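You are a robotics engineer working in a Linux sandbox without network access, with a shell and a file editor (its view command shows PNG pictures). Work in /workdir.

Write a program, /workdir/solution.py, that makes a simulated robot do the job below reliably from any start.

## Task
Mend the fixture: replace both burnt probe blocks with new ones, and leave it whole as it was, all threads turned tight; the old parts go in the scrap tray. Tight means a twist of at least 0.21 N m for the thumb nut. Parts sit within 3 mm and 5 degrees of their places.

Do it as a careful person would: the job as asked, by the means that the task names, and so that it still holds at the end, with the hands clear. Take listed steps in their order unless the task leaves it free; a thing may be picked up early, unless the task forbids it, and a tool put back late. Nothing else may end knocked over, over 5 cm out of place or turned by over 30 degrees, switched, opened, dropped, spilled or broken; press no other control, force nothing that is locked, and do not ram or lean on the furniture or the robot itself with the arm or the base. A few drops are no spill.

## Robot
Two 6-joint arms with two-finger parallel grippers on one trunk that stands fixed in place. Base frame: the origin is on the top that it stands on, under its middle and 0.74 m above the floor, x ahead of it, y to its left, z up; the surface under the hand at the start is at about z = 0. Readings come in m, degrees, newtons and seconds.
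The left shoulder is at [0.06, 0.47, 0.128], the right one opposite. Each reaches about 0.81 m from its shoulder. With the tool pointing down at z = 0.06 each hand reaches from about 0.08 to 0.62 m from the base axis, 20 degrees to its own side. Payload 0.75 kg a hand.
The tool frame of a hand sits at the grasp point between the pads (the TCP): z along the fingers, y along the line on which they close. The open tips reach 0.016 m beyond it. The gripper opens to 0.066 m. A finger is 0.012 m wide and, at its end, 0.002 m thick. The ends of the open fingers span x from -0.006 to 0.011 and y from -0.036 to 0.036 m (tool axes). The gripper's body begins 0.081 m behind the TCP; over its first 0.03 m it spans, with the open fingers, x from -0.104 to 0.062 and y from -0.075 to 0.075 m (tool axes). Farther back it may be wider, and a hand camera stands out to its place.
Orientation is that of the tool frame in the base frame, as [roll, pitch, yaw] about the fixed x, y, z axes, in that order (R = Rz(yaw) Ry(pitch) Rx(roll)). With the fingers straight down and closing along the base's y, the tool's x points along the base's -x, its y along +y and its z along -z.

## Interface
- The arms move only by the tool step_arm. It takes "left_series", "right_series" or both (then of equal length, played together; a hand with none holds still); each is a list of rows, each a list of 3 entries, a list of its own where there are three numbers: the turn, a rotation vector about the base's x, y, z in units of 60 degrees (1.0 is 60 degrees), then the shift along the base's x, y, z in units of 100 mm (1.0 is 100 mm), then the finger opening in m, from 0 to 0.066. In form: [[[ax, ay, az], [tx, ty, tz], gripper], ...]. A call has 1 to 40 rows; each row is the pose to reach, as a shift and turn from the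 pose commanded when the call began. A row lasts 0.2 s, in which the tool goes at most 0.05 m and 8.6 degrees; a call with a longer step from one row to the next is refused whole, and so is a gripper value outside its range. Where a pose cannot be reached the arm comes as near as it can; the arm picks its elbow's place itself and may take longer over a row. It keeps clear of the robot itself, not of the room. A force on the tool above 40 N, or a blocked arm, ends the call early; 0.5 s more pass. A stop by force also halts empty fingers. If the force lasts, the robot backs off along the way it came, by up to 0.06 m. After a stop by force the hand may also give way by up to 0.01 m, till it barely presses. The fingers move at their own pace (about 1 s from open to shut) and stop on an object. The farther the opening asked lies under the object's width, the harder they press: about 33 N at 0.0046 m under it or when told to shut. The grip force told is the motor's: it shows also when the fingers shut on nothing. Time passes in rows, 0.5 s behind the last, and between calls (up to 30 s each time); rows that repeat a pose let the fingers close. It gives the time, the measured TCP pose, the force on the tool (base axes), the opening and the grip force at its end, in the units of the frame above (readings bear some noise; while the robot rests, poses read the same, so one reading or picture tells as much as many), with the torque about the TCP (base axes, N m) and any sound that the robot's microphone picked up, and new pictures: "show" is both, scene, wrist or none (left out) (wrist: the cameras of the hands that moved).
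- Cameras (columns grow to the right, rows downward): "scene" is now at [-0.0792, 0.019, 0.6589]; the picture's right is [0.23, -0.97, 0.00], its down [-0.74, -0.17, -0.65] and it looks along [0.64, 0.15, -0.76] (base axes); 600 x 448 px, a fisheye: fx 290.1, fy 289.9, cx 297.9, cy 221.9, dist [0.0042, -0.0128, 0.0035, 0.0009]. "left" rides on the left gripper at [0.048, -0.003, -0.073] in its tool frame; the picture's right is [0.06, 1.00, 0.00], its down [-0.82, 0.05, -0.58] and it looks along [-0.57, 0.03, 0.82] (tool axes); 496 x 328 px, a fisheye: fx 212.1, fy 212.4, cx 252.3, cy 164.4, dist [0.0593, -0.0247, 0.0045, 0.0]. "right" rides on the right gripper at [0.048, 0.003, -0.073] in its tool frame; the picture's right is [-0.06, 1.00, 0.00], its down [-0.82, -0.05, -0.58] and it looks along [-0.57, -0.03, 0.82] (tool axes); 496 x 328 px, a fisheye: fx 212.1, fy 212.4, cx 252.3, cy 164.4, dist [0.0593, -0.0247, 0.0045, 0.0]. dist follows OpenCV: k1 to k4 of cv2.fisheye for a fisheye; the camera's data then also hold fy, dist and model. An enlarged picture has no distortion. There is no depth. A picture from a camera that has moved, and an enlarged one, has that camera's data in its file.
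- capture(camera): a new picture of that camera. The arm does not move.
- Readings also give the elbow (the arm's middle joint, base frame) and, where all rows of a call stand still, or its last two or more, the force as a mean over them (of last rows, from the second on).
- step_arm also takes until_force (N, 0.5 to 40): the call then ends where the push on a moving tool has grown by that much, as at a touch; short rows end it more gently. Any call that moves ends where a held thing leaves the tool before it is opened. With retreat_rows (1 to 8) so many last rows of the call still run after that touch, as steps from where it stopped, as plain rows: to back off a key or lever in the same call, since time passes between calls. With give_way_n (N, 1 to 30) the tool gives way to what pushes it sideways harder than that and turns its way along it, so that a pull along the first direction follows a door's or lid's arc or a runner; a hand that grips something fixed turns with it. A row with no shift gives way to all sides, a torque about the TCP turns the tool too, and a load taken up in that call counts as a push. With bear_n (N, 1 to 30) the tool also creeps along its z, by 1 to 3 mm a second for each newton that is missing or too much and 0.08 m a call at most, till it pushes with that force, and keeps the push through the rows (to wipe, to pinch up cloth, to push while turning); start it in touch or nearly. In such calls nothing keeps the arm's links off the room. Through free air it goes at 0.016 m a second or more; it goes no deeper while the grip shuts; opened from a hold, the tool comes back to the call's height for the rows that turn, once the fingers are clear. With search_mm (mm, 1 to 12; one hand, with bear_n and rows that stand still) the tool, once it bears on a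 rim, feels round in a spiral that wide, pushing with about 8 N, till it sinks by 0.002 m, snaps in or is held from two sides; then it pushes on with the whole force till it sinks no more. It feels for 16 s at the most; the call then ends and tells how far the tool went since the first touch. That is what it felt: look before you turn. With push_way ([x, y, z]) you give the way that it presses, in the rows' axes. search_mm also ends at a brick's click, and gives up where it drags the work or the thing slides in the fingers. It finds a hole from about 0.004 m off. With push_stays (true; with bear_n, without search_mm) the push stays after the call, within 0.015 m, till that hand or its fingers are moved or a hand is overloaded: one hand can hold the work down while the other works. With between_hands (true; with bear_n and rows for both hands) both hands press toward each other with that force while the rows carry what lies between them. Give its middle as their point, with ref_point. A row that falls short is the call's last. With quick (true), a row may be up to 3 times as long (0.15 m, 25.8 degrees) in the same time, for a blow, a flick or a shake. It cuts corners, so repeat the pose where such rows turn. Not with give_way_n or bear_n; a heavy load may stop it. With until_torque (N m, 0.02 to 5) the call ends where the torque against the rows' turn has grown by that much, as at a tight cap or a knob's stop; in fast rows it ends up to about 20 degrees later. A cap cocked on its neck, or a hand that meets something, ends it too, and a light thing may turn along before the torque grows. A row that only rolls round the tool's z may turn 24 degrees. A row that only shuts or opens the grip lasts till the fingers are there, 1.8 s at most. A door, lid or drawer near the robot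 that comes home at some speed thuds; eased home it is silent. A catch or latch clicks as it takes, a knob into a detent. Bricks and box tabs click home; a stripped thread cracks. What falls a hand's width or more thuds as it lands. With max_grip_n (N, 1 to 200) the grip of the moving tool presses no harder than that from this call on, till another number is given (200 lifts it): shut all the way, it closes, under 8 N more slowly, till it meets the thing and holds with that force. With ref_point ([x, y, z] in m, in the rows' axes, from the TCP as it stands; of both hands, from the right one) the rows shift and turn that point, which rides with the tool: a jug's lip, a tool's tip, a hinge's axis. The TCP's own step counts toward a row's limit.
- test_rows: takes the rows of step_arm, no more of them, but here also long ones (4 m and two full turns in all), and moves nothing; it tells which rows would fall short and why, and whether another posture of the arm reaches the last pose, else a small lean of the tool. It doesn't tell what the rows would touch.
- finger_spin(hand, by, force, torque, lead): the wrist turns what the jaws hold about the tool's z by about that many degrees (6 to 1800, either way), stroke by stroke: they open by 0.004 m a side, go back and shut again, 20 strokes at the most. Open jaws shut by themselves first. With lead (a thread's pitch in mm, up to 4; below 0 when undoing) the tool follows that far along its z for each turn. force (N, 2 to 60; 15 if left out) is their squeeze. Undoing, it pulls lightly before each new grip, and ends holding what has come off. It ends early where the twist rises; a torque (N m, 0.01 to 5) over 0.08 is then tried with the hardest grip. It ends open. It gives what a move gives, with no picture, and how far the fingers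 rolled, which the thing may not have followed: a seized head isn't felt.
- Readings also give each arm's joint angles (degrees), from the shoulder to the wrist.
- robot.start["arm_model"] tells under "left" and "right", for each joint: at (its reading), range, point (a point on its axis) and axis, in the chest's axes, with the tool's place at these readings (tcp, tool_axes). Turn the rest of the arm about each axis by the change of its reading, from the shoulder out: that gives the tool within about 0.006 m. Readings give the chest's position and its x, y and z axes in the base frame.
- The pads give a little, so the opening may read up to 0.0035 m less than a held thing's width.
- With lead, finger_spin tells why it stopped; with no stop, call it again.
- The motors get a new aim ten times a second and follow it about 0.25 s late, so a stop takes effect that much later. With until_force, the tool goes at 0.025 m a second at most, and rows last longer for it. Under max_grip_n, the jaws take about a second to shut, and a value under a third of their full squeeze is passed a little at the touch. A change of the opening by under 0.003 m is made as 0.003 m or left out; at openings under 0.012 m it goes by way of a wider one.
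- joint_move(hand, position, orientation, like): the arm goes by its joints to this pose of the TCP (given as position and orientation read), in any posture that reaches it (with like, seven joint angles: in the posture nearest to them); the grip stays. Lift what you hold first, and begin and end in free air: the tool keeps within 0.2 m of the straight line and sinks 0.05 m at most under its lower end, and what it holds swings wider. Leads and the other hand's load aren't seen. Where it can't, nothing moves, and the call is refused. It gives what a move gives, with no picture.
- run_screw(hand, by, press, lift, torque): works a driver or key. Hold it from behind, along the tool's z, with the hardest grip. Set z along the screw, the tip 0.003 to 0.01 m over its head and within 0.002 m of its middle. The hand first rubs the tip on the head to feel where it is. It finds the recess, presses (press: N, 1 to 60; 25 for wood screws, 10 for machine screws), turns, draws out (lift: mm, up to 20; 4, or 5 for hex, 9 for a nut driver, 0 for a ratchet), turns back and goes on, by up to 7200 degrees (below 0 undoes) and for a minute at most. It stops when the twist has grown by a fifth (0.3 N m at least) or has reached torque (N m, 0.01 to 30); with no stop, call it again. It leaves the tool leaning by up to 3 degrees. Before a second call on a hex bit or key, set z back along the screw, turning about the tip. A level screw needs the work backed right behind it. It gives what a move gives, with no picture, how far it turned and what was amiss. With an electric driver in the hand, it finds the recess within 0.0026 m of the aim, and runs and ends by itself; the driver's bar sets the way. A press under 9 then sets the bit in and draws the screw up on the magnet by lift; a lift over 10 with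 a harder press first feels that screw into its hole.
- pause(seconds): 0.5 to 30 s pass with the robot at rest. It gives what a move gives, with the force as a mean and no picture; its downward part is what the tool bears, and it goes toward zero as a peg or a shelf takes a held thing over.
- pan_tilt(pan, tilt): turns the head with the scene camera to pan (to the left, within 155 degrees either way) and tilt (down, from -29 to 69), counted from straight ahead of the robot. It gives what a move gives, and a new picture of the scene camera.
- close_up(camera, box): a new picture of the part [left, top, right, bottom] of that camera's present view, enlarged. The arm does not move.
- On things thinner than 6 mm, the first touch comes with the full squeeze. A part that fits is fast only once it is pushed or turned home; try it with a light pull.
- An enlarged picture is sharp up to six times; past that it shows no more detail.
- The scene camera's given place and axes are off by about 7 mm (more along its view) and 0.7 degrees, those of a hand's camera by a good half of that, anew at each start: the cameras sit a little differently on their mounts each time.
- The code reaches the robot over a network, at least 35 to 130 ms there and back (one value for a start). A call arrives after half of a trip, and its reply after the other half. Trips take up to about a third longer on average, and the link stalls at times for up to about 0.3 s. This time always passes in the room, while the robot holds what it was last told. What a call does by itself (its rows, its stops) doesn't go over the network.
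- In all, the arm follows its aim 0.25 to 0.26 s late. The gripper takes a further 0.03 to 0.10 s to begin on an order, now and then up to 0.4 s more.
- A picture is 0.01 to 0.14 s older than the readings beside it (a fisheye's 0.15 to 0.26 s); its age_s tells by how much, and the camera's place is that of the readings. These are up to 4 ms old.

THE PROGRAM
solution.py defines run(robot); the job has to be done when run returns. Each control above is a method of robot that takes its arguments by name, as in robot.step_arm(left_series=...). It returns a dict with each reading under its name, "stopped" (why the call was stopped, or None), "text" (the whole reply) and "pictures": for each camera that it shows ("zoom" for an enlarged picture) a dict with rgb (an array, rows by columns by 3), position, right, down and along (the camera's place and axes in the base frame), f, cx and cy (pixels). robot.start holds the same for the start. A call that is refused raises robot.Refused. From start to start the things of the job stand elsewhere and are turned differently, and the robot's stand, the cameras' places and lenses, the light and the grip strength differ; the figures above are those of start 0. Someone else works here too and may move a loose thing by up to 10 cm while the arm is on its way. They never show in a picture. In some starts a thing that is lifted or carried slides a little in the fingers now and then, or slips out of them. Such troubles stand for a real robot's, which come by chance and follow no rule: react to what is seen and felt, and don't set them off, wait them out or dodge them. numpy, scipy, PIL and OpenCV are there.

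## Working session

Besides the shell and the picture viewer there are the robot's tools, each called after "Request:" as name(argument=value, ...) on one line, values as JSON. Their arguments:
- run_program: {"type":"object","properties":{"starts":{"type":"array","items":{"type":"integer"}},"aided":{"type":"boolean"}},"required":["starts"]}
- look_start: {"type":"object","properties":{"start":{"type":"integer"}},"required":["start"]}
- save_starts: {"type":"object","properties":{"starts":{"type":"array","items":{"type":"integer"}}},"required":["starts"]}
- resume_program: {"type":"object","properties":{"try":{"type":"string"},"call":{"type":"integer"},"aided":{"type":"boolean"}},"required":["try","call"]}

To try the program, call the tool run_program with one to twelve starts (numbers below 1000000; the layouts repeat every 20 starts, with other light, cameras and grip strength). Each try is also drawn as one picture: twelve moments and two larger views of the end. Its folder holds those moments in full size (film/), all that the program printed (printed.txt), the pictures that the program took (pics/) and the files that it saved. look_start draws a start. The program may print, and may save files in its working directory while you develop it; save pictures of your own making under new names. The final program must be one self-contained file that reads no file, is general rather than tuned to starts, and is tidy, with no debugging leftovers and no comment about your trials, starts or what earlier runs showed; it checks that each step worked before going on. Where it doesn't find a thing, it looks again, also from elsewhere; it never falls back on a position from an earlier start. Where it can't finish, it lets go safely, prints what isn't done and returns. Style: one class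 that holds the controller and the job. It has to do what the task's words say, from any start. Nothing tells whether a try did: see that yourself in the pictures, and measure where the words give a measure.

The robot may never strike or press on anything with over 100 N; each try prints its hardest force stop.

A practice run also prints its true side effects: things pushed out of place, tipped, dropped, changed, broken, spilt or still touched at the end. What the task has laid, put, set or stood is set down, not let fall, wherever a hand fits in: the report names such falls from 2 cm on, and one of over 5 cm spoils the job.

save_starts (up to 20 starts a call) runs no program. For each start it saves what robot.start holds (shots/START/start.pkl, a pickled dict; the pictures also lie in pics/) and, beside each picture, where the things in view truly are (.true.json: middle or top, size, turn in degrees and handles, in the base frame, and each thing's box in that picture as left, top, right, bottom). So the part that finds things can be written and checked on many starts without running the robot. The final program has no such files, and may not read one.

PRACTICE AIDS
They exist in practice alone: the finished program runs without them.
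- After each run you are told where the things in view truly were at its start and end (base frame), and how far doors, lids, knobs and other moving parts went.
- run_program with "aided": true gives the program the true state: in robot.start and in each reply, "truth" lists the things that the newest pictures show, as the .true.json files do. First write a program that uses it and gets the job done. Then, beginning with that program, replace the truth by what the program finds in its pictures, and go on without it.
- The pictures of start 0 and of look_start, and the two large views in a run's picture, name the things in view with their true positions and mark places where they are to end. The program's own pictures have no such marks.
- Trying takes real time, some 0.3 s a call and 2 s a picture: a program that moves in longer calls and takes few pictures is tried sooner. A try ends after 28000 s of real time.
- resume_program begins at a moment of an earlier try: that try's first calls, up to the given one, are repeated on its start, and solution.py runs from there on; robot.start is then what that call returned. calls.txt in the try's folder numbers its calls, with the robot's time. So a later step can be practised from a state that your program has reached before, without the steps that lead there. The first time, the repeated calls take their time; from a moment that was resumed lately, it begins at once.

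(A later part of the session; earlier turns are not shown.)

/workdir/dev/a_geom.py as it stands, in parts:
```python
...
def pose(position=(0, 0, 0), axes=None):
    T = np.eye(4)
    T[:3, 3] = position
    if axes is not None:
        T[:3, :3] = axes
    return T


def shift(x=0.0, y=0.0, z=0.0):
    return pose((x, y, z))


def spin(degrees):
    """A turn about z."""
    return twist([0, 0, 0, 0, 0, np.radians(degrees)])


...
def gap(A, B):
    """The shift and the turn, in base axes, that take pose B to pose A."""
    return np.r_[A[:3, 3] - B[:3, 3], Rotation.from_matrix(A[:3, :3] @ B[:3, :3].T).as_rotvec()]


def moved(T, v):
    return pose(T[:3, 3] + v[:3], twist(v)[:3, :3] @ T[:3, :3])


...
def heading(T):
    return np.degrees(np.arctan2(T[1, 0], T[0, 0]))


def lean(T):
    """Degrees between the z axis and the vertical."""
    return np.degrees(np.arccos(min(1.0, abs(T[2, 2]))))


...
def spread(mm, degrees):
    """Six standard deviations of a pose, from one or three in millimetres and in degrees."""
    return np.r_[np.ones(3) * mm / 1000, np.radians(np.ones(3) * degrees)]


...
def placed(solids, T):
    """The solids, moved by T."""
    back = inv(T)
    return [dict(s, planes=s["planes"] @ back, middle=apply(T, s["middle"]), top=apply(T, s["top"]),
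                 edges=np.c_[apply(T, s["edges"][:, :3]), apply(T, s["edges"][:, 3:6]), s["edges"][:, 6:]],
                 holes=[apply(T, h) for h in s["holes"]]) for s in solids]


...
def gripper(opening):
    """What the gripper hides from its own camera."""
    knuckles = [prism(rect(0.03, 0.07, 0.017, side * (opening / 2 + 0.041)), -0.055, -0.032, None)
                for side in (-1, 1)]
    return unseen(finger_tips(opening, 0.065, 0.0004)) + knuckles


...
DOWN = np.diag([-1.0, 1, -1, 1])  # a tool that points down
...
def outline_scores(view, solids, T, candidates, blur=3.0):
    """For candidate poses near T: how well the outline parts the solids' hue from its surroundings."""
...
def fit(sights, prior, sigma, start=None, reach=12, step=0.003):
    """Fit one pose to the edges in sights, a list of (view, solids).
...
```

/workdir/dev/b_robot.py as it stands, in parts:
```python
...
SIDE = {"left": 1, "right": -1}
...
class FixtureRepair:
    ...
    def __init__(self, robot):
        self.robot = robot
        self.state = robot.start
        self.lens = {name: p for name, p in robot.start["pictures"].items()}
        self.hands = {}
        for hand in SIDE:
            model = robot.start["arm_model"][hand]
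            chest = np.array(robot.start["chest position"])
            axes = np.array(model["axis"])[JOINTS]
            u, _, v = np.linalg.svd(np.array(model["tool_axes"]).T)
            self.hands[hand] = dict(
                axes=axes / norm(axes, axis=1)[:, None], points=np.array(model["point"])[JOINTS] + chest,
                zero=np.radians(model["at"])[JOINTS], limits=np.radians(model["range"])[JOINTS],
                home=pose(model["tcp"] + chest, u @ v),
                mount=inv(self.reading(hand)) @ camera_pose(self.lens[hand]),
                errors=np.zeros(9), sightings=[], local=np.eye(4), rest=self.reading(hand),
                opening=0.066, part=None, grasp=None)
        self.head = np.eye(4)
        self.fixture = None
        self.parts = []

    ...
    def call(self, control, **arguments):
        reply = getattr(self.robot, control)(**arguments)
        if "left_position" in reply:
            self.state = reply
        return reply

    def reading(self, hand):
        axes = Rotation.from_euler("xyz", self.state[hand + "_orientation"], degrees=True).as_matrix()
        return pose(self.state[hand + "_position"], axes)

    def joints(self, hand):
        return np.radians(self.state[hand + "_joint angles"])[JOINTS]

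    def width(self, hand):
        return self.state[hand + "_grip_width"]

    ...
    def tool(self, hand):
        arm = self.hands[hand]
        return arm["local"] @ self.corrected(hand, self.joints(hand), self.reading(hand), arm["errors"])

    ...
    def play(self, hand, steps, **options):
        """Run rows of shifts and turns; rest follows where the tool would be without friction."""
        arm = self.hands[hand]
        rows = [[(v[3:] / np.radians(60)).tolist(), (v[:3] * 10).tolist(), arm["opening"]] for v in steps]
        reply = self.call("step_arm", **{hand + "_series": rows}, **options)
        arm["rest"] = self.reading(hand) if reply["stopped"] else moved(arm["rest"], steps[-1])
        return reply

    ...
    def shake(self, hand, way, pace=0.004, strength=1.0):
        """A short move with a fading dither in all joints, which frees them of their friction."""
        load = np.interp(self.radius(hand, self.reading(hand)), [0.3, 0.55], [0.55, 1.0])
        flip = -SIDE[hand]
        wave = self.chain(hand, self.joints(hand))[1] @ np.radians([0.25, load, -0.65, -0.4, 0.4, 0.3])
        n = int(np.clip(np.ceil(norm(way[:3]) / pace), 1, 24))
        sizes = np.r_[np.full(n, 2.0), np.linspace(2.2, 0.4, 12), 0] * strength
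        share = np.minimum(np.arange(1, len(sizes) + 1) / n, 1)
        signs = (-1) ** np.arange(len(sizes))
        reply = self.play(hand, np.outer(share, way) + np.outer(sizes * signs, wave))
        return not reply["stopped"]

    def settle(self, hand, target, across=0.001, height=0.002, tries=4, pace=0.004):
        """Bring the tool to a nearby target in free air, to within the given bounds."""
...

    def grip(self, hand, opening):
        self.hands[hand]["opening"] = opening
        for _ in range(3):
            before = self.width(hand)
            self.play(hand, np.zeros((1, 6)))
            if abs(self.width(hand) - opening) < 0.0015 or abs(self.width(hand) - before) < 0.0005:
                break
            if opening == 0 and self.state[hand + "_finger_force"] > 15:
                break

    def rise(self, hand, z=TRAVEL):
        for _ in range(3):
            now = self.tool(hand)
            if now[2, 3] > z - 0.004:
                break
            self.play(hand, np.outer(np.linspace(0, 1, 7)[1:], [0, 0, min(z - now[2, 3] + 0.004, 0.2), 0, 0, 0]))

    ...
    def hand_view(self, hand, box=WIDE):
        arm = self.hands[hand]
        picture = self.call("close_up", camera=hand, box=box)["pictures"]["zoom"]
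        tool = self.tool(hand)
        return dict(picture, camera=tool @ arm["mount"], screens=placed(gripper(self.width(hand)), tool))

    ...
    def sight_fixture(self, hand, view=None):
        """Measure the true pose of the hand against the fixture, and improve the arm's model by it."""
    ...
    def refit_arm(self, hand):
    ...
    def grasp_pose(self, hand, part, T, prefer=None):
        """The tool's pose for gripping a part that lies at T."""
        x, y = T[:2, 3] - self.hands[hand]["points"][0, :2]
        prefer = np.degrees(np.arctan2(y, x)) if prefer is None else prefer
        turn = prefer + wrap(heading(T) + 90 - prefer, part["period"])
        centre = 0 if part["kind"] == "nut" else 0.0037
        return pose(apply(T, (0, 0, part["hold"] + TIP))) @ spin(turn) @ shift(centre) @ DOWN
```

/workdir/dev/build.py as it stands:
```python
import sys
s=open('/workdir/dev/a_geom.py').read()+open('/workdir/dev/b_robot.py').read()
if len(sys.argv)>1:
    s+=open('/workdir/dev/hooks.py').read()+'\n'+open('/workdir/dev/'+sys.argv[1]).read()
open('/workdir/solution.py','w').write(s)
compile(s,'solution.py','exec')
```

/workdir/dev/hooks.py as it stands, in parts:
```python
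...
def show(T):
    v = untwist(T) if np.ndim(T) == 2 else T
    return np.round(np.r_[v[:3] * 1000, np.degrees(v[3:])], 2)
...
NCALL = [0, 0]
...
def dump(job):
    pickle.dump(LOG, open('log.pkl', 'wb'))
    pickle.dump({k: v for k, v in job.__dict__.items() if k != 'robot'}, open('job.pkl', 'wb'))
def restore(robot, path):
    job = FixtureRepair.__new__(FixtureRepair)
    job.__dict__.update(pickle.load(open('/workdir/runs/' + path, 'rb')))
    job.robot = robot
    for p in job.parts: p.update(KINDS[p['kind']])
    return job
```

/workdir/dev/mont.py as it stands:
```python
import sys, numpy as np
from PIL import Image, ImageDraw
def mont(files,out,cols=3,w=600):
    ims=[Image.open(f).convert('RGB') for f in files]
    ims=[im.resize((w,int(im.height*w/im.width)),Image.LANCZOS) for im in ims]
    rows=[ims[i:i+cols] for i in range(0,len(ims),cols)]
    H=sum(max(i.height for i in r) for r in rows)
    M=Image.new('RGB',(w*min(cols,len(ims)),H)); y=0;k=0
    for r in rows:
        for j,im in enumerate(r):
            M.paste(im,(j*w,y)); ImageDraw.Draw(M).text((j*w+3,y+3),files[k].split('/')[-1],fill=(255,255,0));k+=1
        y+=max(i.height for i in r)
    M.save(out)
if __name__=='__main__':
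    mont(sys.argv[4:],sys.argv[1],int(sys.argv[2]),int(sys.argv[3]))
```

```bash
cd /workdir && ls runs/007_start17 runs/007_start17/pics runs/007_start17/film runs/007_start17/fits && tail -12 runs/007_start17/calls.txt | cut -c1-200 && python3 - <<'E'
import pickle
L=pickle.load(open('runs/007_start17/log.pkl','rb'))
for i in range(32,36):
    c,k,r=L[i]
    print(i+1,c,{a:b for a,b in k.items() if 'series' not in a})
    print(r['text'])
E
```

```text
runs/007_start17:
calls.txt
film
film.png
fits
job.pkl
log.pkl
pics
printed.txt
solution.py

runs/007_start17/film:
00_0s.png
01_5s.png
02_10s.png
03_12s.png
04_18s.png
05_27s.png
06_33s.png
07_41s.png
08_48s.png
09_116s.png
10_123s.png
11_124s.png

runs/007_start17/fits:
001.pkl
001_0.jpg
001_1.jpg
002.pkl
002_0.jpg
002_1.jpg
003.pkl
003_0.jpg
004.pkl
004_0.jpg
005.pkl
005_0.jpg
006.pkl
006_0.jpg
007.pkl
007_0.jpg
008.pkl
008_0.jpg
009.pkl
009_0.jpg
010.pkl
010_0.jpg
011.pkl
011_0.jpg
012.pkl
012_0.jpg

runs/007_start17/pics:
000_left.json
000_left.png
000_right.json
000_right.png
000_scene.json
000_scene.png
003_zoom.json
003_zoom.png
006_zoom.json
006_zoom.png
009_zoom.json
009_zoom.png
012_zoom.json
012_zoom.png
013_scene.json
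013_scene.png
014_scene.json
014_scene.png
015_zoom.json
015_zoom.png
017_zoom.json
017_zoom.png
020_zoom.json
020_zoom.png
022_zoom.json
022_zoom.png
031_zoom.json
031_zoom.png
037_zoom.json
037_zoom.png
044_zoom.json
044_zoom.png
046_zoom.json
046_zoom.png
048_zoom.json
048_zoom.png
051_zoom.json
051_zoom.png
30 48.2 s close_up
31 51.9 s step_arm
32 55.3 s step_arm
33 58.7 s step_arm
34 116.2 s finger_spin
35 116.3 s close_up
36 118.6 s finger_spin
37 118.7 s close_up
38 121.0 s finger_spin
39 121.1 s close_up
40 123.4 s finger_spin
41 123.6 s close_up
33 step_arm {}
time_s: 58.7
left_position: [0.2389, 0.4404, 0.2463]
left_orientation: [-179.1, 0.2, 179.9]
left_wrist_force: [0.2, 0.0, 0.0]
left_wrist_torque: [-0.02, 0.01, 0.02]
left_grip_width: 0.0659
left_finger_force: 0.1
left_joint angles: [8.5, -33.8, 0.0, 117.0, 0.9, 96.6, 8.4]
left_elbow: [-0.056, 0.487, 0.41]
right_position: [0.2221, -0.0729, 0.09]
right_orientation: [174.2, 2.5, -95.5]
right_wrist_force: [0.9, 1.0, -1.2]
right_wrist_torque: [0.0, 0.02, 0.03]
right_grip_width: 0.046
right_finger_force: 0.1
right_joint angles: [64.9, 17.5, 0.0, 93.5, 6.7, 68.7, -22.1]
right_elbow: [0.1219, -0.3371, 0.3959]
right joints allow a turn about the tool's z of: [190.0, -150.0]
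chest position: [-0.0001, 0.0001, 0.1281]
chest axes: [[1.0, 0.0, 0.0], [0.0, 1.0, 0.0], [0.0, 0.0, 1.0]]
head pan, tilt: [0.1, 57.9]
34 finger_spin {'hand': 'right', 'by': -720, 'lead': -1.25, 'force': 20, 'torque': 1.0}
time_s: 116.2
left_position: [0.2388, 0.4404, 0.2466]
left_orientation: [-179.0, 0.2, 179.9]
left_wrist_force: [0.0, -0.5, 0.4]
left_wrist_torque: [0.0, -0.01, 0.01]
left_grip_width: 0.0659
left_finger_force: 0.1
left_joint angles: [8.5, -33.9, 0.0, 117.0, 0.9, 96.6, 8.4]
left_elbow: [-0.0571, 0.487, 0.4099]
right_position: [0.2197, -0.0661, 0.0876]
right_orientation: [-179.0, 6.4, -23.6]
right_wrist_force: [-0.2, -0.3, 2.1]
right_wrist_torque: [0.01, 0.08, 0.11]
right_grip_width: 0.0391
right_finger_force: 17.9
right_joint angles: [65.5, 18.3, 0.0, 92.9, 6.8, 68.1, -93.4]
right_elbow: [0.123, -0.333, 0.394]
chest position: [-0.0001, 0.0001, 0.1281]
chest axes: [[1.0, 0.0, 0.0], [0.0, 1.0, 0.0], [0.0, 0.0, 1.0]]
head pan, tilt: [0.1, 57.9]
fingers rolled: -310.0
strokes: 3
stopped: the grip shut on nothing
35 close_up {'camera': 'right', 'box': [98, 0, 398, 300]}
1.09 times; it has an f, cx and cy of its own
36 finger_spin {'hand': 'right', 'by': -720, 'lead': -1.25, 'force': 20, 'torque': 1.0}
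time_s: 118.6
left_position: [0.2388, 0.4404, 0.2466]
left_orientation: [-179.0, 0.2, 179.9]
left_wrist_force: [0.1, -0.2, -0.1]
left_mean force: [0.13, 0.07, -0.03]
left_wrist_torque: [-0.02, 0.03, 0.01]
left_grip_width: 0.0659
left_finger_force: 0.0
left_joint angles: [8.5, -33.9, 0.0, 117.0, 0.9, 96.6, 8.4]
left_elbow: [-0.0571, 0.487, 0.4099]
right_position: [0.22, -0.0663, 0.0876]
right_orientation: [-178.8, 6.3, -22.4]
right_wrist_force: [0.5, 1.4, 2.6]
right_mean force: [1.06, 1.59, 2.85]
right_wrist_torque: [-0.11, 0.13, 0.18]
right_grip_width: 0.039
right_finger_force: 20.5
right_joint angles: [65.5, 18.3, 0.0, 92.9, 6.7, 68.0, -94.5]
right_elbow: [0.122, -0.3329, 0.3938]
chest position: [-0.0001, 0.0001, 0.1281]
chest axes: [[1.0, 0.0, 0.0], [0.0, 1.0, 0.0], [0.0, 0.0, 1.0]]
head pan, tilt: [0.1, 57.9]
fingers rolled: 0.0
strokes: 0
stopped: the jaws are shut, and hold nothing
```

```bash
cd /workdir && python3 dev/mont.py /tmp/m.jpg 2 560 runs/007_start17/pics/037_zoom.png runs/007_start17/pics/044_zoom.png runs/007_start17/film/09_116s.png runs/007_start17/film/11_124s.png
```

```text
(no output)
```

View /tmp/m.jpg

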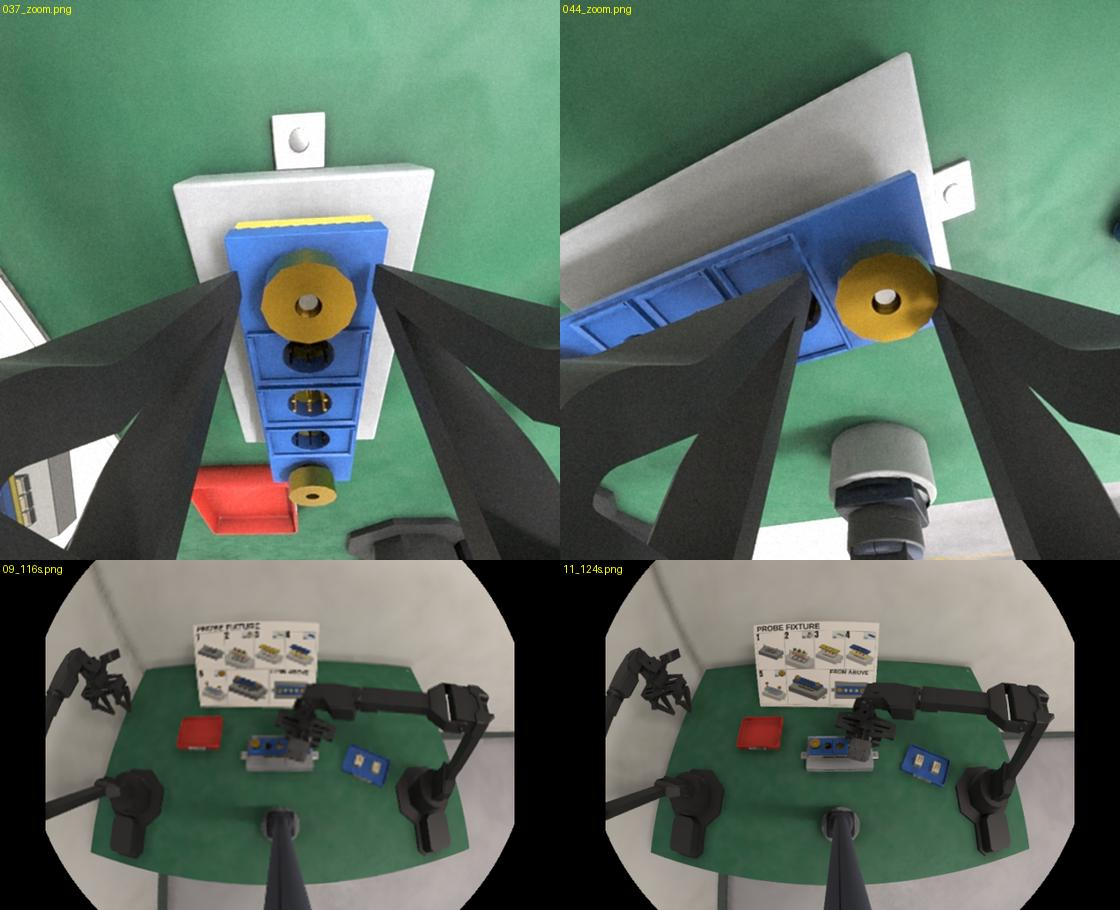

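```bash
cd /workdir && cat > dev/x2.py <<'E'
def rows(j,h,items):
    arm=j.hands[h]; axis=arm['rest'][:3,2]; out=[]; last=None
    for deg,dz,op in items:
        v=np.r_[axis*dz,axis*np.radians(deg)]; last=v
        out.append([(v[3:]/np.radians(60)).tolist(),(v[:3]*10).tolist(),op])
    return out,last
def do(j,h,items,**k):
    out,last=rows(j,h,items); arm=j.hands[h]
    r=j.call('step_arm',**{h+'_series':out},**k)
    arm['rest']=j.reading(h) if r['stopped'] else moved(arm['rest'],last); arm['opening']=items[-1][2]
    print('  t',r['time_s'],'q',r[h+'_joint angles'],'w',j.width(h),'F',r[h+'_finger_force'],r[h+'_wrist_force'],r[h+'_wrist_torque'],'lag',show(gap(j.reading(h),arm['rest'])))
    return r
def look(j,h,nut,G):
    v=j.hand_view(h); t0=j.tool(h); nut['fitted']=False
    j.sight_fixture(h,v); nut['fitted']=True
    v=dict(v,camera=j.tool(h)@inv(t0)@v['camera'],screens=placed(gripper(j.width(h)),j.tool(h)))
    P=j.fixture@nut['place']
    c=np.array([P@shift(z=z)@spin(a) for z in np.arange(-.001,.006,.001) for a in range(0,30,5)])
    best=c[outline_scores(v,nut['solids'],P,c,1.5).argmax()]
    T,s,_=fit([(v,nut['solids'])],best,spread([.5,.5,3],[.5,.5,10]),reach=6,step=.001)
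    nut['place']=shift(0,-.07,T[2,3])@spin(heading(inv(j.fixture)@T))
    print('nut',show(inv(j.fixture)@T),'tool',(j.tool(h)[:3,3]-G[:3,3])*1000,lean(j.tool(h)))
def run(robot):
    j=restore(robot,'007_start17/job.pkl'); j.state=robot.start; h='right'; arm=j.hands[h]
    try:
        arm['sightings']=arm['sightings'][:5]; j.refit_arm(h); arm['rest']=j.reading(h); arm['opening']=.046
        nut=j.parts[0]; G=j.grasp_pose(h,nut,j.fixture@nut['place'],90)
        j.sight_fixture(h); look(j,h,nut,G)
        do(j,h,[(d,0,.042) for d in np.linspace(0,150,8)[1:]]); look(j,h,nut,G)
        for i in range(4):
            do(j,h,[(0,0,.024)]*4)
            do(j,h,[(-300*s,-.0015*s,.024) for s in np.linspace(0,1,15)[1:]])
            do(j,h,[(0,0,.042)]*3); look(j,h,nut,G)
            do(j,h,[(300*s,0,.042) for s in np.linspace(0,1,15)[1:]]); look(j,h,nut,G)
    finally: dump(j)
E
python3 dev/build.py x2.py
```

```text
(no output)
```

Request:
resume_program(try="007_start17", call=33)

```text
start 17: the program ran to its end; ended at 104 s after 28 calls; force stops 0; side effects: none; picture: runs/008_start17/film.png
truly, at the start (base frame, m): probe block middle [0.194, -0.25, 0.023], turned -117.0 degrees; probe block middle [0.225, 0.0, 0.049], turned -90.0 degrees; probe block middle [0.167, -0.303, 0.023], turned -117.0 degrees; guide plate middle [0.225, 0.0, 0.053], turned -90.0 degrees; nest plate middle [0.225, 0.0, 0.063], turned -90.0 degrees; thumb nut middle [0.225, 0.07, 0.075], turned -90.0 degrees; thumb nut middle [0.225, -0.07, 0.075], turned -90.0 degrees; burnt probe block middle [0.225, 0.034, 0.049], turned -90.0 degrees; burnt probe block middle [0.225, -0.034, 0.049], turned -90.0 degrees; scrap tray inside top [0.305, 0.27, 0.004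], turned -90.0 degrees; leaflet middle [0.515, 0.081, 0.133], turned -92.0 degrees; scrap tray middle [0.305, 0.27, 0.013], turned -90.0 degrees; block tray middle [0.18, -0.277, 0.008], turned -117.0 degrees
truly, at the end (base frame, m): probe block middle [0.194, -0.25, 0.023], turned -117.0 degrees; probe block middle [0.225, 0.0, 0.049], turned -90.0 degrees; probe block middle [0.167, -0.303, 0.023], turned -117.0 degrees; guide plate middle [0.225, 0.0, 0.053], turned -90.0 degrees; nest plate middle [0.225, 0.0, 0.063], turned -90.0 degrees; thumb nut middle [0.225, 0.07, 0.075], turned -90.0 degrees; thumb nut middle [0.225, -0.07, 0.079], turned 22.0 degrees; burnt probe block middle [0.225, 0.034, 0.049], turned -90.0 degrees; burnt probe block middle [0.225, -0.034, 0.049], turned -90.0 degrees; scrap tray inside top [0.305, 0.27, 0.004], turned -90.0 degrees; block tray middle [0.18, -0.277, 0.008], turned -117.0 degrees; scrap tray middle [0.305, 0.27, 0.013], turned -90.0 degrees; leaflet middle [0.515, 0.081, 0.133], turned -92.0 degrees
[0.12, -0.09, -0.01] lag [-0.29 -0.14  3.62 -2.65  0.34  0.64]
   [16] fit#12 sight_fixture share 0.86 d [ 0.97 -0.21  0.19 -0.01 -0.32 -0.36]
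   [16] fit#13 look share 0.81 d [-0.58  0.54 -1.09 -0.22 -0.2   5.07]
nut [  0.42 -70.67  67.99   0.25  -0.36 169.73] tool [ 0.31 -0.65  5.94] 2.354542190704103
  t 84.8 q [65.2, 18.6, 0.0, 90.5, 5.8, 73.1, 128.4] w 0.0287 F 25.4 [-1.8, -3.7, 2.5] [0.03, -0.03, 0.01] lag [ 0.01  0.06  3.72 -2.65  0.35  0.44]
  t 88.2 q [64.5, 18.3, 0.0, 90.9, 7.6, 73.1, -172.1] w 0.0272 F 15.2 [-3.7, -6.9, -0.6] [0.0, -0.21, -0.07] lag [-1.33 -0.86  3.13 -1.87  1.98 -0.19]
  t 89.7 q [64.5, 18.4, 0.0, 90.6, 7.6, 73.1, -172.7] w 0.0422 F 0.1 [-2.2, -4.9, -0.8] [0.16, -0.06, -0.05] lag [-0.73  0.34  3.83 -1.72  1.86  0.32]
   [20] fit#14 sight_fixture share 0.80 d [-0.69 -0.07 -0.16 -0.01  0.33  0.3 ]
   [20] fit#15 look share 0.38 d [ 0.56 -0.02 -0.03 -0.06  0.18 -2.69]
nut [  -0.56  -70.07   69.96    0.27    0.11 -172.96] tool [-0.38 -0.73  7.1 ] 2.3433510745028863
  t 93.4 q [65.2, 18.2, 0.0, 90.7, 5.9, 72.9, 128.1] w 0.0422 F 0.0 [-2.8, -4.3, 0.0] [-0.02, -0.03, 0.01] lag [-0.23 -0.26  3.83 -2.29  0.28  0.73]
   [22] fit#16 sight_fixture share 0.87 d [ 0.78 -0.14 -0.08  0.04 -0.36 -0.38]
   [22] fit#17 look share 0.64 d [-0.12  0.3  -0.29 -0.15 -0.04 -2.93]
nut [   0.22  -70.24   69.67   -0.1     0.2  -160.89] tool [ 0.66 -0.67  7.87] 2.0545301566587204
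  t 95.4 q [65.2, 18.3, 0.0, 90.6, 5.8, 73.1, 128.7] w 0.0289 F 28.2 [-0.8, -3.7, 2.1] [0.02, 0.0, 0.03] lag [ 0.07 -0.36  3.83 -2.47  0.21  0.23]
  t 98.9 q [64.5, 18.2, 0.0, 90.6, 7.6, 73.2, -172.2] w 0.0289 F 27.3 [-3.6, -5.4, -1.1] [0.03, -0.3, -0.04] lag [-1.38 -0.18  3.54 -1.71  1.86 -0.08]
  t 100.3 q [64.5, 18.3, 0.0, 90.6, 7.6, 73.2, -172.5] w 0.0418 F 0.0 [-1.8, -2.8, 0.5] [-0.08, 0.02, -0.02] lag [-1.28 -0.08  3.54 -1.71  1.86  0.12]
   [26] fit#18 sight_fixture share 0.81 d [-1.26 -0.16  0.06 -0.03  0.4   0.37]
   [26] fit#19 look share 0.38 d [ 0.48 -0.32 -0.67  0.03  0.2  -1.84]
nut [  -0.57  -70.05   71.      0.26    0.05 -142.73] tool [-0.37 -0.94  8.34] 2.3006077821118582
  t 104.0 q [65.2, 18.2, 0.0, 90.6, 5.8, 73.2, 128.0] w 0.0418 F 0.0 [-2.4, -5.0, -0.8] [0.15, -0.07, -0.02] lag [-0.18 -0.48  3.34 -2.29  0.28  0.83]
   [28] fit#20 sight_fixture share 0.87 d [ 1.08  0.16 -0.17  0.07 -0.39 -0.26]
   [28] fit#21 look share 0.73 d [ 0.06  0.45 -0.57 -0.2   0.04 -8.54]
nut [   0.32  -70.33   70.43   -0.06    0.25 -136.27] tool [ 0.88 -0.88  9.07] 2.105928965654609
```

```bash
cd /workdir && grep -v "fit#" runs/008_start17/printed.txt | cut -c1-220; ls runs/008_start17/pics | grep png | tr '\n' ' '
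```

```text
nut [ -0.08 -69.24  66.14  -0.29  -0.    14.94] tool [-0.18 -0.34 -0.55] 0.10156683508579978
  t 61.4 q [65.4, 18.7, 0.0, 91.0, 5.7, 72.3, 128.1] w 0.042 F 0.1 [-2.3, -4.5, -0.9] [0.13, -0.08, -0.03] lag [-0.2   0.1   3.5  -2.43  0.11  0.92]
nut [  0.52 -70.58  65.99   0.29   0.08  44.36] tool [0.21 0.07 3.21] 2.1843635329735194
  t 63.5 q [65.2, 18.8, 0.0, 90.8, 5.9, 72.5, 128.6] w 0.0279 F 19.0 [-2.4, -4.7, -0.1] [0.34, -0.13, -0.05] lag [ 0.3   0.6   3.7  -2.47  0.43  0.24]
  t 67.0 q [64.5, 18.5, 0.0, 91.2, 7.6, 72.2, -172.3] w 0.0272 F 16.9 [-1.6, -2.2, 0.2] [0.03, -0.33, -0.07] lag [-0.04  0.28  3.31 -1.55  1.75 -0.18]
  t 68.4 q [64.5, 18.6, 0.0, 90.9, 7.4, 72.6, -172.5] w 0.0422 F 0.1 [-2.5, -4.6, 0.2] [0.15, -0.01, -0.06] lag [ 0.26  0.08  4.01 -1.75  1.64  0.12]
nut [ -0.42 -70.    68.02  -0.03  -0.17  78.57] tool [ 0.51 -0.85  4.57] 2.2893689198506797
  t 72.1 q [65.3, 18.6, 0.0, 90.8, 5.7, 72.6, 128.2] w 0.0422 F 0.1 [-3.2, -5.9, -1.1] [0.15, -0.08, -0.02] lag [ 0.26  0.08  3.41 -2.48  0.2   0.73]
nut [  0.44 -70.63  67.     0.33  -0.14 109.39] tool [ 0.78 -0.38  4.5 ] 2.2072626330445693
  t 74.2 q [65.2, 18.7, 0.0, 90.7, 6.0, 72.6, 128.3] w 0.0291 F 25.7 [-1.1, -3.0, 3.2] [0.11, -0.09, -0.02] lag [ 0.16  0.38  3.51 -2.38  0.47  0.44]
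  t 77.8 q [64.5, 18.6, 0.0, 90.8, 7.6, 72.7, -172.0] w 0.0289 F 25.3 [-2.7, -3.3, -1.4] [0.03, -0.13, -0.07] lag [-0.39  0.66  3.02 -1.71  1.87 -0.38]
  t 79.2 q [64.5, 18.6, 0.0, 90.8, 7.6, 72.7, -172.6] w 0.042 F 0.2 [-1.0, -4.1, -0.6] [0.06, -0.03, -0.03] lag [-0.39  0.76  3.02 -1.63  1.8   0.22]
nut [ -0.53 -70.02  69.08  -0.17  -0.19 139.66] tool [-0.07 -0.45  4.85] 2.265351944131514
  t 82.9 q [65.3, 18.6, 0.0, 90.6, 5.8, 73.1, 128.3] w 0.042 F 0.1 [-3.0, -5.4, -1.3] [0.12, -0.09, -0.01] lag [-0.29 -0.14  3.62 -2.65  0.34  0.64]
nut [  0.42 -70.67  67.99   0.25  -0.36 169.73] tool [ 0.31 -0.65  5.94] 2.354542190704103
  t 84.8 q [65.2, 18.6, 0.0, 90.5, 5.8, 73.1, 128.4] w 0.0287 F 25.4 [-1.8, -3.7, 2.5] [0.03, -0.03, 0.01] lag [ 0.01  0.06  3.72 -2.65  0.35  0.44]
  t 88.2 q [64.5, 18.3, 0.0, 90.9, 7.6, 73.1, -172.1] w 0.0272 F 15.2 [-3.7, -6.9, -0.6] [0.0, -0.21, -0.07] lag [-1.33 -0.86  3.13 -1.87  1.98 -0.19]
  t 89.7 q [64.5, 18.4, 0.0, 90.6, 7.6, 73.1, -172.7] w 0.0422 F 0.1 [-2.2, -4.9, -0.8] [0.16, -0.06, -0.05] lag [-0.73  0.34  3.83 -1.72  1.86  0.32]
nut [  -0.56  -70.07   69.96    0.27    0.11 -172.96] tool [-0.38 -0.73  7.1 ] 2.3433510745028863
  t 93.4 q [65.2, 18.2, 0.0, 90.7, 5.9, 72.9, 128.1] w 0.0422 F 0.0 [-2.8, -4.3, 0.0] [-0.02, -0.03, 0.01] lag [-0.23 -0.26  3.83 -2.29  0.28  0.73]
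nut [   0.22  -70.24   69.67   -0.1     0.2  -160.89] tool [ 0.66 -0.67  7.87] 2.0545301566587204
  t 95.4 q [65.2, 18.3, 0.0, 90.6, 5.8, 73.1, 128.7] w 0.0289 F 28.2 [-0.8, -3.7, 2.1] [0.02, 0.0, 0.03] lag [ 0.07 -0.36  3.83 -2.47  0.21  0.23]
  t 98.9 q [64.5, 18.2, 0.0, 90.6, 7.6, 73.2, -172.2] w 0.0289 F 27.3 [-3.6, -5.4, -1.1] [0.03, -0.3, -0.04] lag [-1.38 -0.18  3.54 -1.71  1.86 -0.08]
  t 100.3 q [64.5, 18.3, 0.0, 90.6, 7.6, 73.2, -172.5] w 0.0418 F 0.0 [-1.8, -2.8, 0.5] [-0.08, 0.02, -0.02] lag [-1.28 -0.08  3.54 -1.71  1.86  0.12]
nut [  -0.57  -70.05   71.      0.26    0.05 -142.73] tool [-0.37 -0.94  8.34] 2.3006077821118582
  t 104.0 q [65.2, 18.2, 0.0, 90.6, 5.8, 73.2, 128.0] w 0.0418 F 0.0 [-2.4, -5.0, -0.8] [0.15, -0.07, -0.02] lag [-0.18 -0.48  3.34 -2.29  0.28  0.83]
nut [   0.32  -70.33   70.43   -0.06    0.25 -136.27] tool [ 0.88 -0.88  9.07] 2.105928965654609
044_zoom.png 045_zoom.png 047_zoom.png 052_zoom.png 055_zoom.png 060_zoom.png 063_zoom.png 068_zoom.png 071_zoom.png 076_zoom.png 078_zoom.png 
```

```bash
cd /workdir
python3 - <<'E'
import re
s=open('/workdir/dev/b_robot.py').read()
s=s.replace("""        flip = -SIDE[hand]\n""","")
s=s.replace("opening=0.066, part=None, grasp=None)","sag=np.zeros(3), opening=0.066, part=None, grasp=None)")
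s=s.replace('''    def grip(self, hand, opening):''','''    def roll(self, hand, angle, opening=None, rise=0.0, pace=22, **options):
        """Set the fingers, then turn the last joint to an angle, and no other joint with it."""
        arm = self.hands[hand]
        degrees = angle - np.degrees(self.joints(hand)[5])
        n = int(np.ceil(abs(degrees) / pace + 1e-6))
        share = np.arange(1 if opening is None else 0, n + 1) / n
        arm["opening"] = arm["opening"] if opening is None else opening
        axis = arm["rest"][:3, 2] + arm["sag"]
        rest = shift(z=rise) @ arm["rest"] @ spin(degrees)
        reply = self.play(hand, np.outer(share, np.r_[0, 0, rise, axis / norm(axis) * np.radians(degrees)]), **options)
        if not reply["stopped"]:
            arm["rest"] = rest
        return reply

    def learn_sag(self, hand, angle):
        """Roll in free air; the tool's wobble tells how far it hangs off its commanded axis."""
        arm = self.hands[hand]
        before, degrees = self.reading(hand), angle - np.degrees(self.joints(hand)[5])
        self.roll(hand, angle)
        wobble = complex(*(self.reading(hand)[:3, 2] - before[:3, 2])[:2])
        off = wobble / (np.exp(-1j * np.radians(degrees)) - 1)
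        arm["sag"] = arm["sag"] + [off.real, off.imag, 0]
        arm["rest"] = self.reading(hand)

    def grip(self, hand, opening):''')
open('/workdir/dev/b_robot.py','w').write(s)
h=open('/workdir/dev/hooks.py').read()
h+='''
def tell(j,h,tag=''):
    r=j.state
    print(f'  [{NCALL[0]}]',tag,'t',r['time_s'],'q',r[h+'_joint angles'],'w',j.width(h),'F',r[h+'_finger_force'],r[h+'_wrist_force'],r[h+'_wrist_torque'],'lag',show(gap(j.reading(h),j.hands[h]['rest'])))
'''
open('/workdir/dev/hooks.py','w').write(h)
E
cat > dev/x3.py <<'E'
def look(j,h,nut,G):
    v=j.hand_view(h); t0=j.tool(h); nut['fitted']=False
    j.sight_fixture(h,v); nut['fitted']=True
    v=dict(v,camera=j.tool(h)@inv(t0)@v['camera'],screens=placed(gripper(j.width(h)),j.tool(h)))
    P=j.fixture@nut['place']
    c=np.array([P@shift(z=z)@spin(a) for z in np.arange(-.001,.006,.001) for a in range(0,30,5)])
    best=c[outline_scores(v,nut['solids'],P,c,1.5).argmax()]
    T,s,_=fit([(v,nut['solids'])],best,spread([.5,.5,3],[.5,.5,10]),reach=6,step=.001)
    nut['place']=shift(0,-.07,T[2,3])@spin(heading(inv(j.fixture)@T))
    print('nut',show(inv(j.fixture)@T),'tool',(j.tool(h)[:3,3]-G[:3,3])*1000,lean(j.tool(h)))
def run(robot):
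    j=restore(robot,'008_start17/job.pkl'); j.state=robot.start; h='right'; arm=j.hands[h]
    for a in j.hands.values(): a['sag']=np.zeros(3)
    try:
        nut=j.parts[0]; G=j.grasp_pose(h,nut,j.fixture@nut['place'],90)
        arm['rest']=j.reading(h)
        j.learn_sag(h,-50); print('sag',np.degrees(arm['sag'])); tell(j,h)
        j.learn_sag(h,130); print('sag',np.degrees(arm['sag'])); tell(j,h)
        G=pose(G[:3,3])@spin(heading(j.tool(h)@DOWN))@DOWN
        j.settle(h,G); look(j,h,nut,G)
        for i in range(10):
            j.roll(h,162,.042); tell(j,h,'back')
            if i%2==1: look(j,h,nut,G)
            j.roll(h,-168,0.,rise=.00115); tell(j,h,'undo'); nut['place']=shift(z=.00115)@nut['place']@spin(330)
            if i>=2:
                z0=j.tool(h)[2,3]
                j.shake(h,np.r_[0,0,.006,0,0,0]); tell(j,h,'pull'); dz=j.tool(h)[2,3]-z0; print('   dz',dz*1000)
                if dz>.004: break
                j.play(h,np.array([[0,0,-.006,0,0,0]]))
        j.rise(h); j.hand_view(h); tell(j,h)
    finally: dump(j)
E
python3 dev/build.py x3.py
```

```text
(no output)
```

Request:
resume_program(try="008_start17", call=61)

```text
start 17: the program ran to its end; ended at 163 s after 22 calls; force stops 0; side effects: pf nut is still touched; picture: runs/009_start17/film.png
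truly, at the start (base frame, m): probe block middle [0.194, -0.25, 0.023], turned -117.0 degrees; probe block middle [0.225, 0.0, 0.049], turned -90.0 degrees; probe block middle [0.167, -0.303, 0.023], turned -117.0 degrees; guide plate middle [0.225, 0.0, 0.053], turned -90.0 degrees; nest plate middle [0.225, 0.0, 0.063], turned -90.0 degrees; thumb nut middle [0.225, 0.07, 0.075], turned -90.0 degrees; thumb nut middle [0.225, -0.07, 0.075], turned -90.0 degrees; burnt probe block middle [0.225, 0.034, 0.049], turned -90.0 degrees; burnt probe block middle [0.225, -0.034, 0.049], turned -90.0 degrees; scrap tray inside top [0.305, 0.27, 0.004], turned -90.0 degrees; leaflet middle [0.515, 0.081, 0.133], turned -92.0 degrees; scrap tray middle [0.305, 0.27, 0.013], turned -90.0 degrees; block tray middle [0.18, -0.277, 0.008], turned -117.0 degrees
truly, at the end (base frame, m): probe block middle [0.194, -0.25, 0.023], turned -117.0 degrees; probe block middle [0.225, 0.0, 0.049], turned -90.0 degrees; probe block middle [0.167, -0.303, 0.023], turned -117.0 degrees; guide plate middle [0.225, 0.0, 0.053], turned -90.0 degrees; nest plate middle [0.225, 0.0, 0.063], turned -90.0 degrees; thumb nut middle [0.225, 0.07, 0.075], turned -90.0 degrees; thumb nut middle [0.225, -0.071, 0.114], turned -138.0 degrees; burnt probe block middle [0.225, 0.034, 0.049], turned -90.0 degrees; burnt probe block middle [0.225, -0.034, 0.049], turned -90.0 degrees; scrap tray inside top [0.305, 0.27, 0.004], turned -90.0 degrees; block tray middle [0.18, -0.277, 0.008], turned -117.0 degrees; scrap tray middle [0.305, 0.27, 0.013], turned -90.0 degrees; leaflet middle [0.515, 0.081, 0.133], turned -92.0 degrees
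ht_fixture share 0.85 d [-0.54  0.23  0.14 -0.01 -0.04  0.29]
   [6] fit#2 look share 0.82 d [ 0.42  0.68 -1.3  -0.25  0.23 -0.7 ]
nut [   0.48  -70.64   70.14    0.05    0.39 -111.96] tool [-0.61 -0.02  0.33] 0.11580078853102611
  [7] back t 121.0 q [65.2, 17.2, 0.0, 93.0, 5.9, 69.5, 162.3] w 0.0418 F 0.0 [0.8, 1.0, -0.3] [0.04, 0.07, -0.01] lag [ 1.1  -0.5   0.2  -0.14 -0.2  -0.16]
  [8] undo t 125.4 q [65.5, 17.6, 0.0, 92.3, 5.6, 70.5, -167.1] w 0.027 F 33.6 [2.2, 3.6, 1.2] [-0.18, 0.08, -0.04] lag [ 0.6   0.1   0.15 -0.87 -0.25 -0.58]
  [9] back t 129.4 q [65.2, 17.5, 0.0, 92.5, 6.0, 69.8, 160.9] w 0.042 F 0.0 [2.5, 4.5, -0.6] [-0.04, 0.06, 0.03] lag [ 2.    1.   -0.55 -0.14 -0.16  0.05]
   [10] fit#3 sight_fixture share 0.83 d [ 0.38 -0.16  0.04 -0.05  0.22 -0.29]
   [10] fit#4 look share 0.78 d [ 0.47  0.26 -0.63 -0.15  0.17 -9.2 ]
nut [  -0.13  -70.52   71.65    0.12    0.27 -141.16] tool [0.95 1.21 0.95] 0.3428601128698085
  [11] undo t 133.9 q [65.4, 17.7, 0.0, 91.9, 5.5, 70.0, -166.6] w 0.027 F 32.8 [4.3, 10.0, -0.3] [0.09, 0.15, -0.02] lag [ 2.6   2.8  -0.6  -0.33 -0.55 -0.99]
  [12] back t 138.0 q [65.2, 17.6, 0.0, 92.5, 5.8, 69.9, 160.8] w 0.042 F 0.2 [2.2, 5.3, -0.4] [-0.06, 0.01, 0.05] lag [ 2.    0.5  -2.7  -0.48 -0.21 -0.06]
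  [13] undo t 142.1 q [65.4, 17.8, 0.0, 91.9, 5.6, 70.0, -166.7] w 0.027 F 33.2 [3.1, 7.9, -0.3] [0.1, 0.1, -0.04] lag [ 2.9   2.9  -2.45 -0.28 -0.47 -1.09]
  [14] pull t 145.7 q [65.3, 17.9, 0.0, 91.6, 5.6, 70.6, -167.6] w 0.027 F 33.3 [5.8, 11.2, -13.9] [0.04, 0.04, 0.02] lag [ 2.5   2.6  -7.35 -0.59 -0.22 -0.19]
   dz 0.9966816705913456
  [16] back t 150.6 q [65.3, 17.6, 0.0, 92.5, 5.8, 69.9, 161.7] w 0.042 F 0.0 [2.5, 5.5, -0.7] [0.0, -0.04, 0.0] lag [ 1.9   0.4  -3.75 -0.5  -0.23  0.04]
   [17] fit#5 sight_fixture share 0.82 d [-0.4  -0.04 -0.23 -0.04  0.03  0.34]
   [17] fit#6 look share 0.88 d [-0.05  0.58 -1.14 -0.22  0.01 -8.26]
nut [ -0.06 -70.58  73.81  -0.04  -0.32 160.57] tool [0.89 0.63 0.33] 0.5450257500790657
  [18] undo t 155.2 q [65.3, 17.5, 0.0, 91.9, 5.6, 70.9, -167.3] w 0.0289 F 33.5 [2.5, 3.7, -0.5] [-0.1, -0.01, 0.02] lag [ 1.5   0.4  -1.3  -0.81 -0.17 -0.48]
  [19] pull t 158.8 q [65.4, 17.0, 0.0, 91.3, 5.7, 71.7, -167.7] w 0.0277 F 32.9 [0.3, -0.5, -1.8] [0.18, -0.06, -0.02] lag [ 1.3   0.9  -0.1  -0.37 -0.27  0.01]
   dz 7.244956054945642
  [22]  t 162.4 q [65.4, 16.0, 0.0, 86.6, 5.6, 78.6, -167.0] w 0.0276 F 33.1 [0.3, 1.2, -4.3] [0.15, -0.01, -0.03] lag [ 0.8   0.3  -8.71 -1.57  0.31 -0.08]
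```

```bash
cd /workdir && head -12 runs/009_start17/printed.txt | cut -c1-200; ls runs/009_start17/pics/*.png | tail -3; python3 dev/mont.py /tmp/m.jpg 2 560 $(ls runs/009_start17/pics/*zoom.png | tail -2)
```

```text
sag [0.4  0.82 0.  ]
  [1]  t 106.6 q [65.0, 19.4, 0.0, 88.7, 5.8, 75.8, -49.3] w 0.0418 F 0.1 [-2.1, -4.8, -0.9] [0.11, 0.0, -0.04] lag [0. 0. 0. 0. 0. 0.]
sag [0.38 0.8  0.  ]
  [2]  t 109.0 q [65.0, 19.7, 0.0, 88.3, 5.9, 75.8, 129.2] w 0.0418 F 0.1 [0.6, 1.2, 1.6] [-0.17, 0.03, 0.06] lag [0. 0. 0. 0. 0. 0.]
   [5] t=119.5 settle right n=3 ok=True miss [-0.87  0.21  0.48  0.09  0.02  0.21]
   [6] fit#1 sight_fixture share 0.85 d [-0.54  0.23  0.14 -0.01 -0.04  0.29]
   [6] fit#2 look share 0.82 d [ 0.42  0.68 -1.3  -0.25  0.23 -0.7 ]
nut [   0.48  -70.64   70.14    0.05    0.39 -111.96] tool [-0.61 -0.02  0.33] 0.11580078853102611
  [7] back t 121.0 q [65.2, 17.2, 0.0, 93.0, 5.9, 69.5, 162.3] w 0.0418 F 0.0 [0.8, 1.0, -0.3] [0.04, 0.07, -0.01] lag [ 1.1  -0.5   0.2  -0.14 -0.2  -0.16]
  [8] undo t 125.4 q [65.5, 17.6, 0.0, 92.3, 5.6, 70.5, -167.1] w 0.027 F 33.6 [2.2, 3.6, 1.2] [-0.18, 0.08, -0.04] lag [ 0.6   0.1   0.15 -0.87 -0.25 -0.58]
  [9] back t 129.4 q [65.2, 17.5, 0.0, 92.5, 6.0, 69.8, 160.9] w 0.042 F 0.0 [2.5, 4.5, -0.6] [-0.04, 0.06, 0.03] lag [ 2.    1.   -0.55 -0.14 -0.16  0.05]
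   [10] fit#3 sight_fixture share 0.83 d [ 0.38 -0.16  0.04 -0.05  0.22 -0.29]
runs/009_start17/pics/094_zoom.png
runs/009_start17/pics/103_zoom.png
runs/009_start17/pics/109_zoom.png
```

View /tmp/m.jpg

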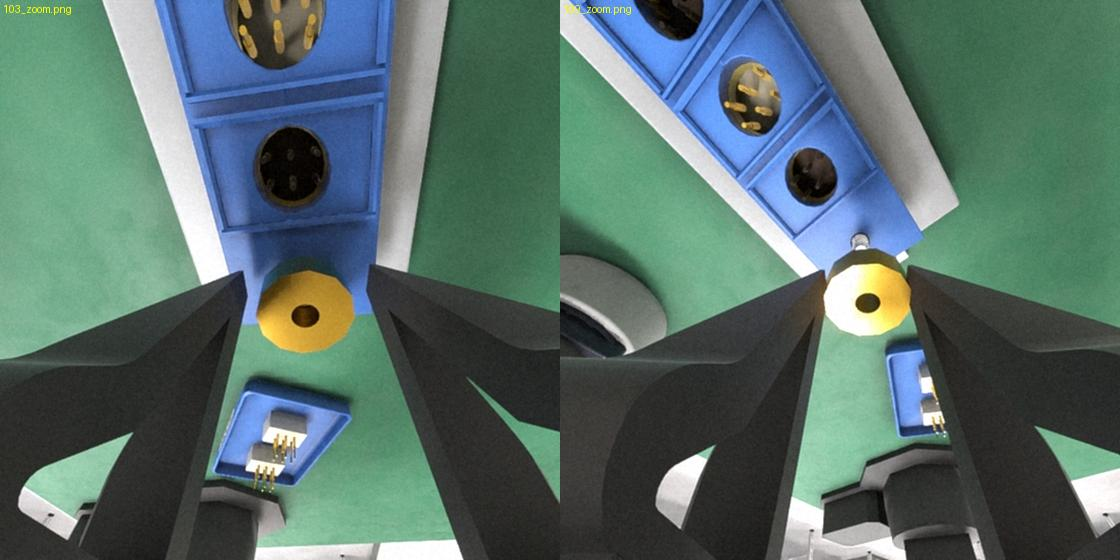

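```bash
cd /workdir
python3 - <<'E'
import json,glob,numpy as np
for n in range(20):
    f=sorted(glob.glob(f'/workdir/shots/{n}/pics/*scene*.true.json'))[0]
    t=json.load(open(f))
    t=t if isinstance(t,list) else t.get('things',t)
    out=[]
    for o in t:
        if o['name'] in('block tray','leaflet','nest plate') or (o['name']=='probe block' and o['middle'][2]<.03):
            m=o['middle']; out.append(f"{o['name'][:5]} {m[0]:.3f},{m[1]:.3f} r={np.hypot(m[0]-.06,m[1]+.47):.2f} {o.get('turn',o.get('turned'))}")
    print(n,' | '.join(out))
E
python3 -c "
import json;print(open(sorted(__import__('glob').glob('/workdir/shots/0/pics/*scene*.true.json'))[0]).read()[:600])"
```

```text
{"time_s": 0.0, "things": [{"name": "probe block", "centre": [0.242, -0.368, 0.023], "size": [0.024, 0.036, 0.038], "yaw": -62.0, "tilt": 0, "foot_top_z": [0.004, 0.042], "box": [462, 310, 480, 330]}, {"name": "probe block", "centre": [0.175, -0.1, 0.049], "size": [0.024, 0.036, 0.038], "yaw": -90.0, "tilt": 0, "foot_top_z": [0.03, 0.068], "box": [372, 321, 381, 330]}, {"name": "probe block", "centre": [0.271, -0.42, 0.023], "size": [0.024, 0.036, 0.038], "yaw": -62.0, "tilt": 0, "foot_top_z": [0.004, 0.042], "box": [477, 303, 495, 321]}, {"name": "guide plate", "centre": [0.175, -0.1, 0.053],Traceback (most recent call last):
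  File "<stdin>", line 8, in <module>
KeyError: 'middle'
```

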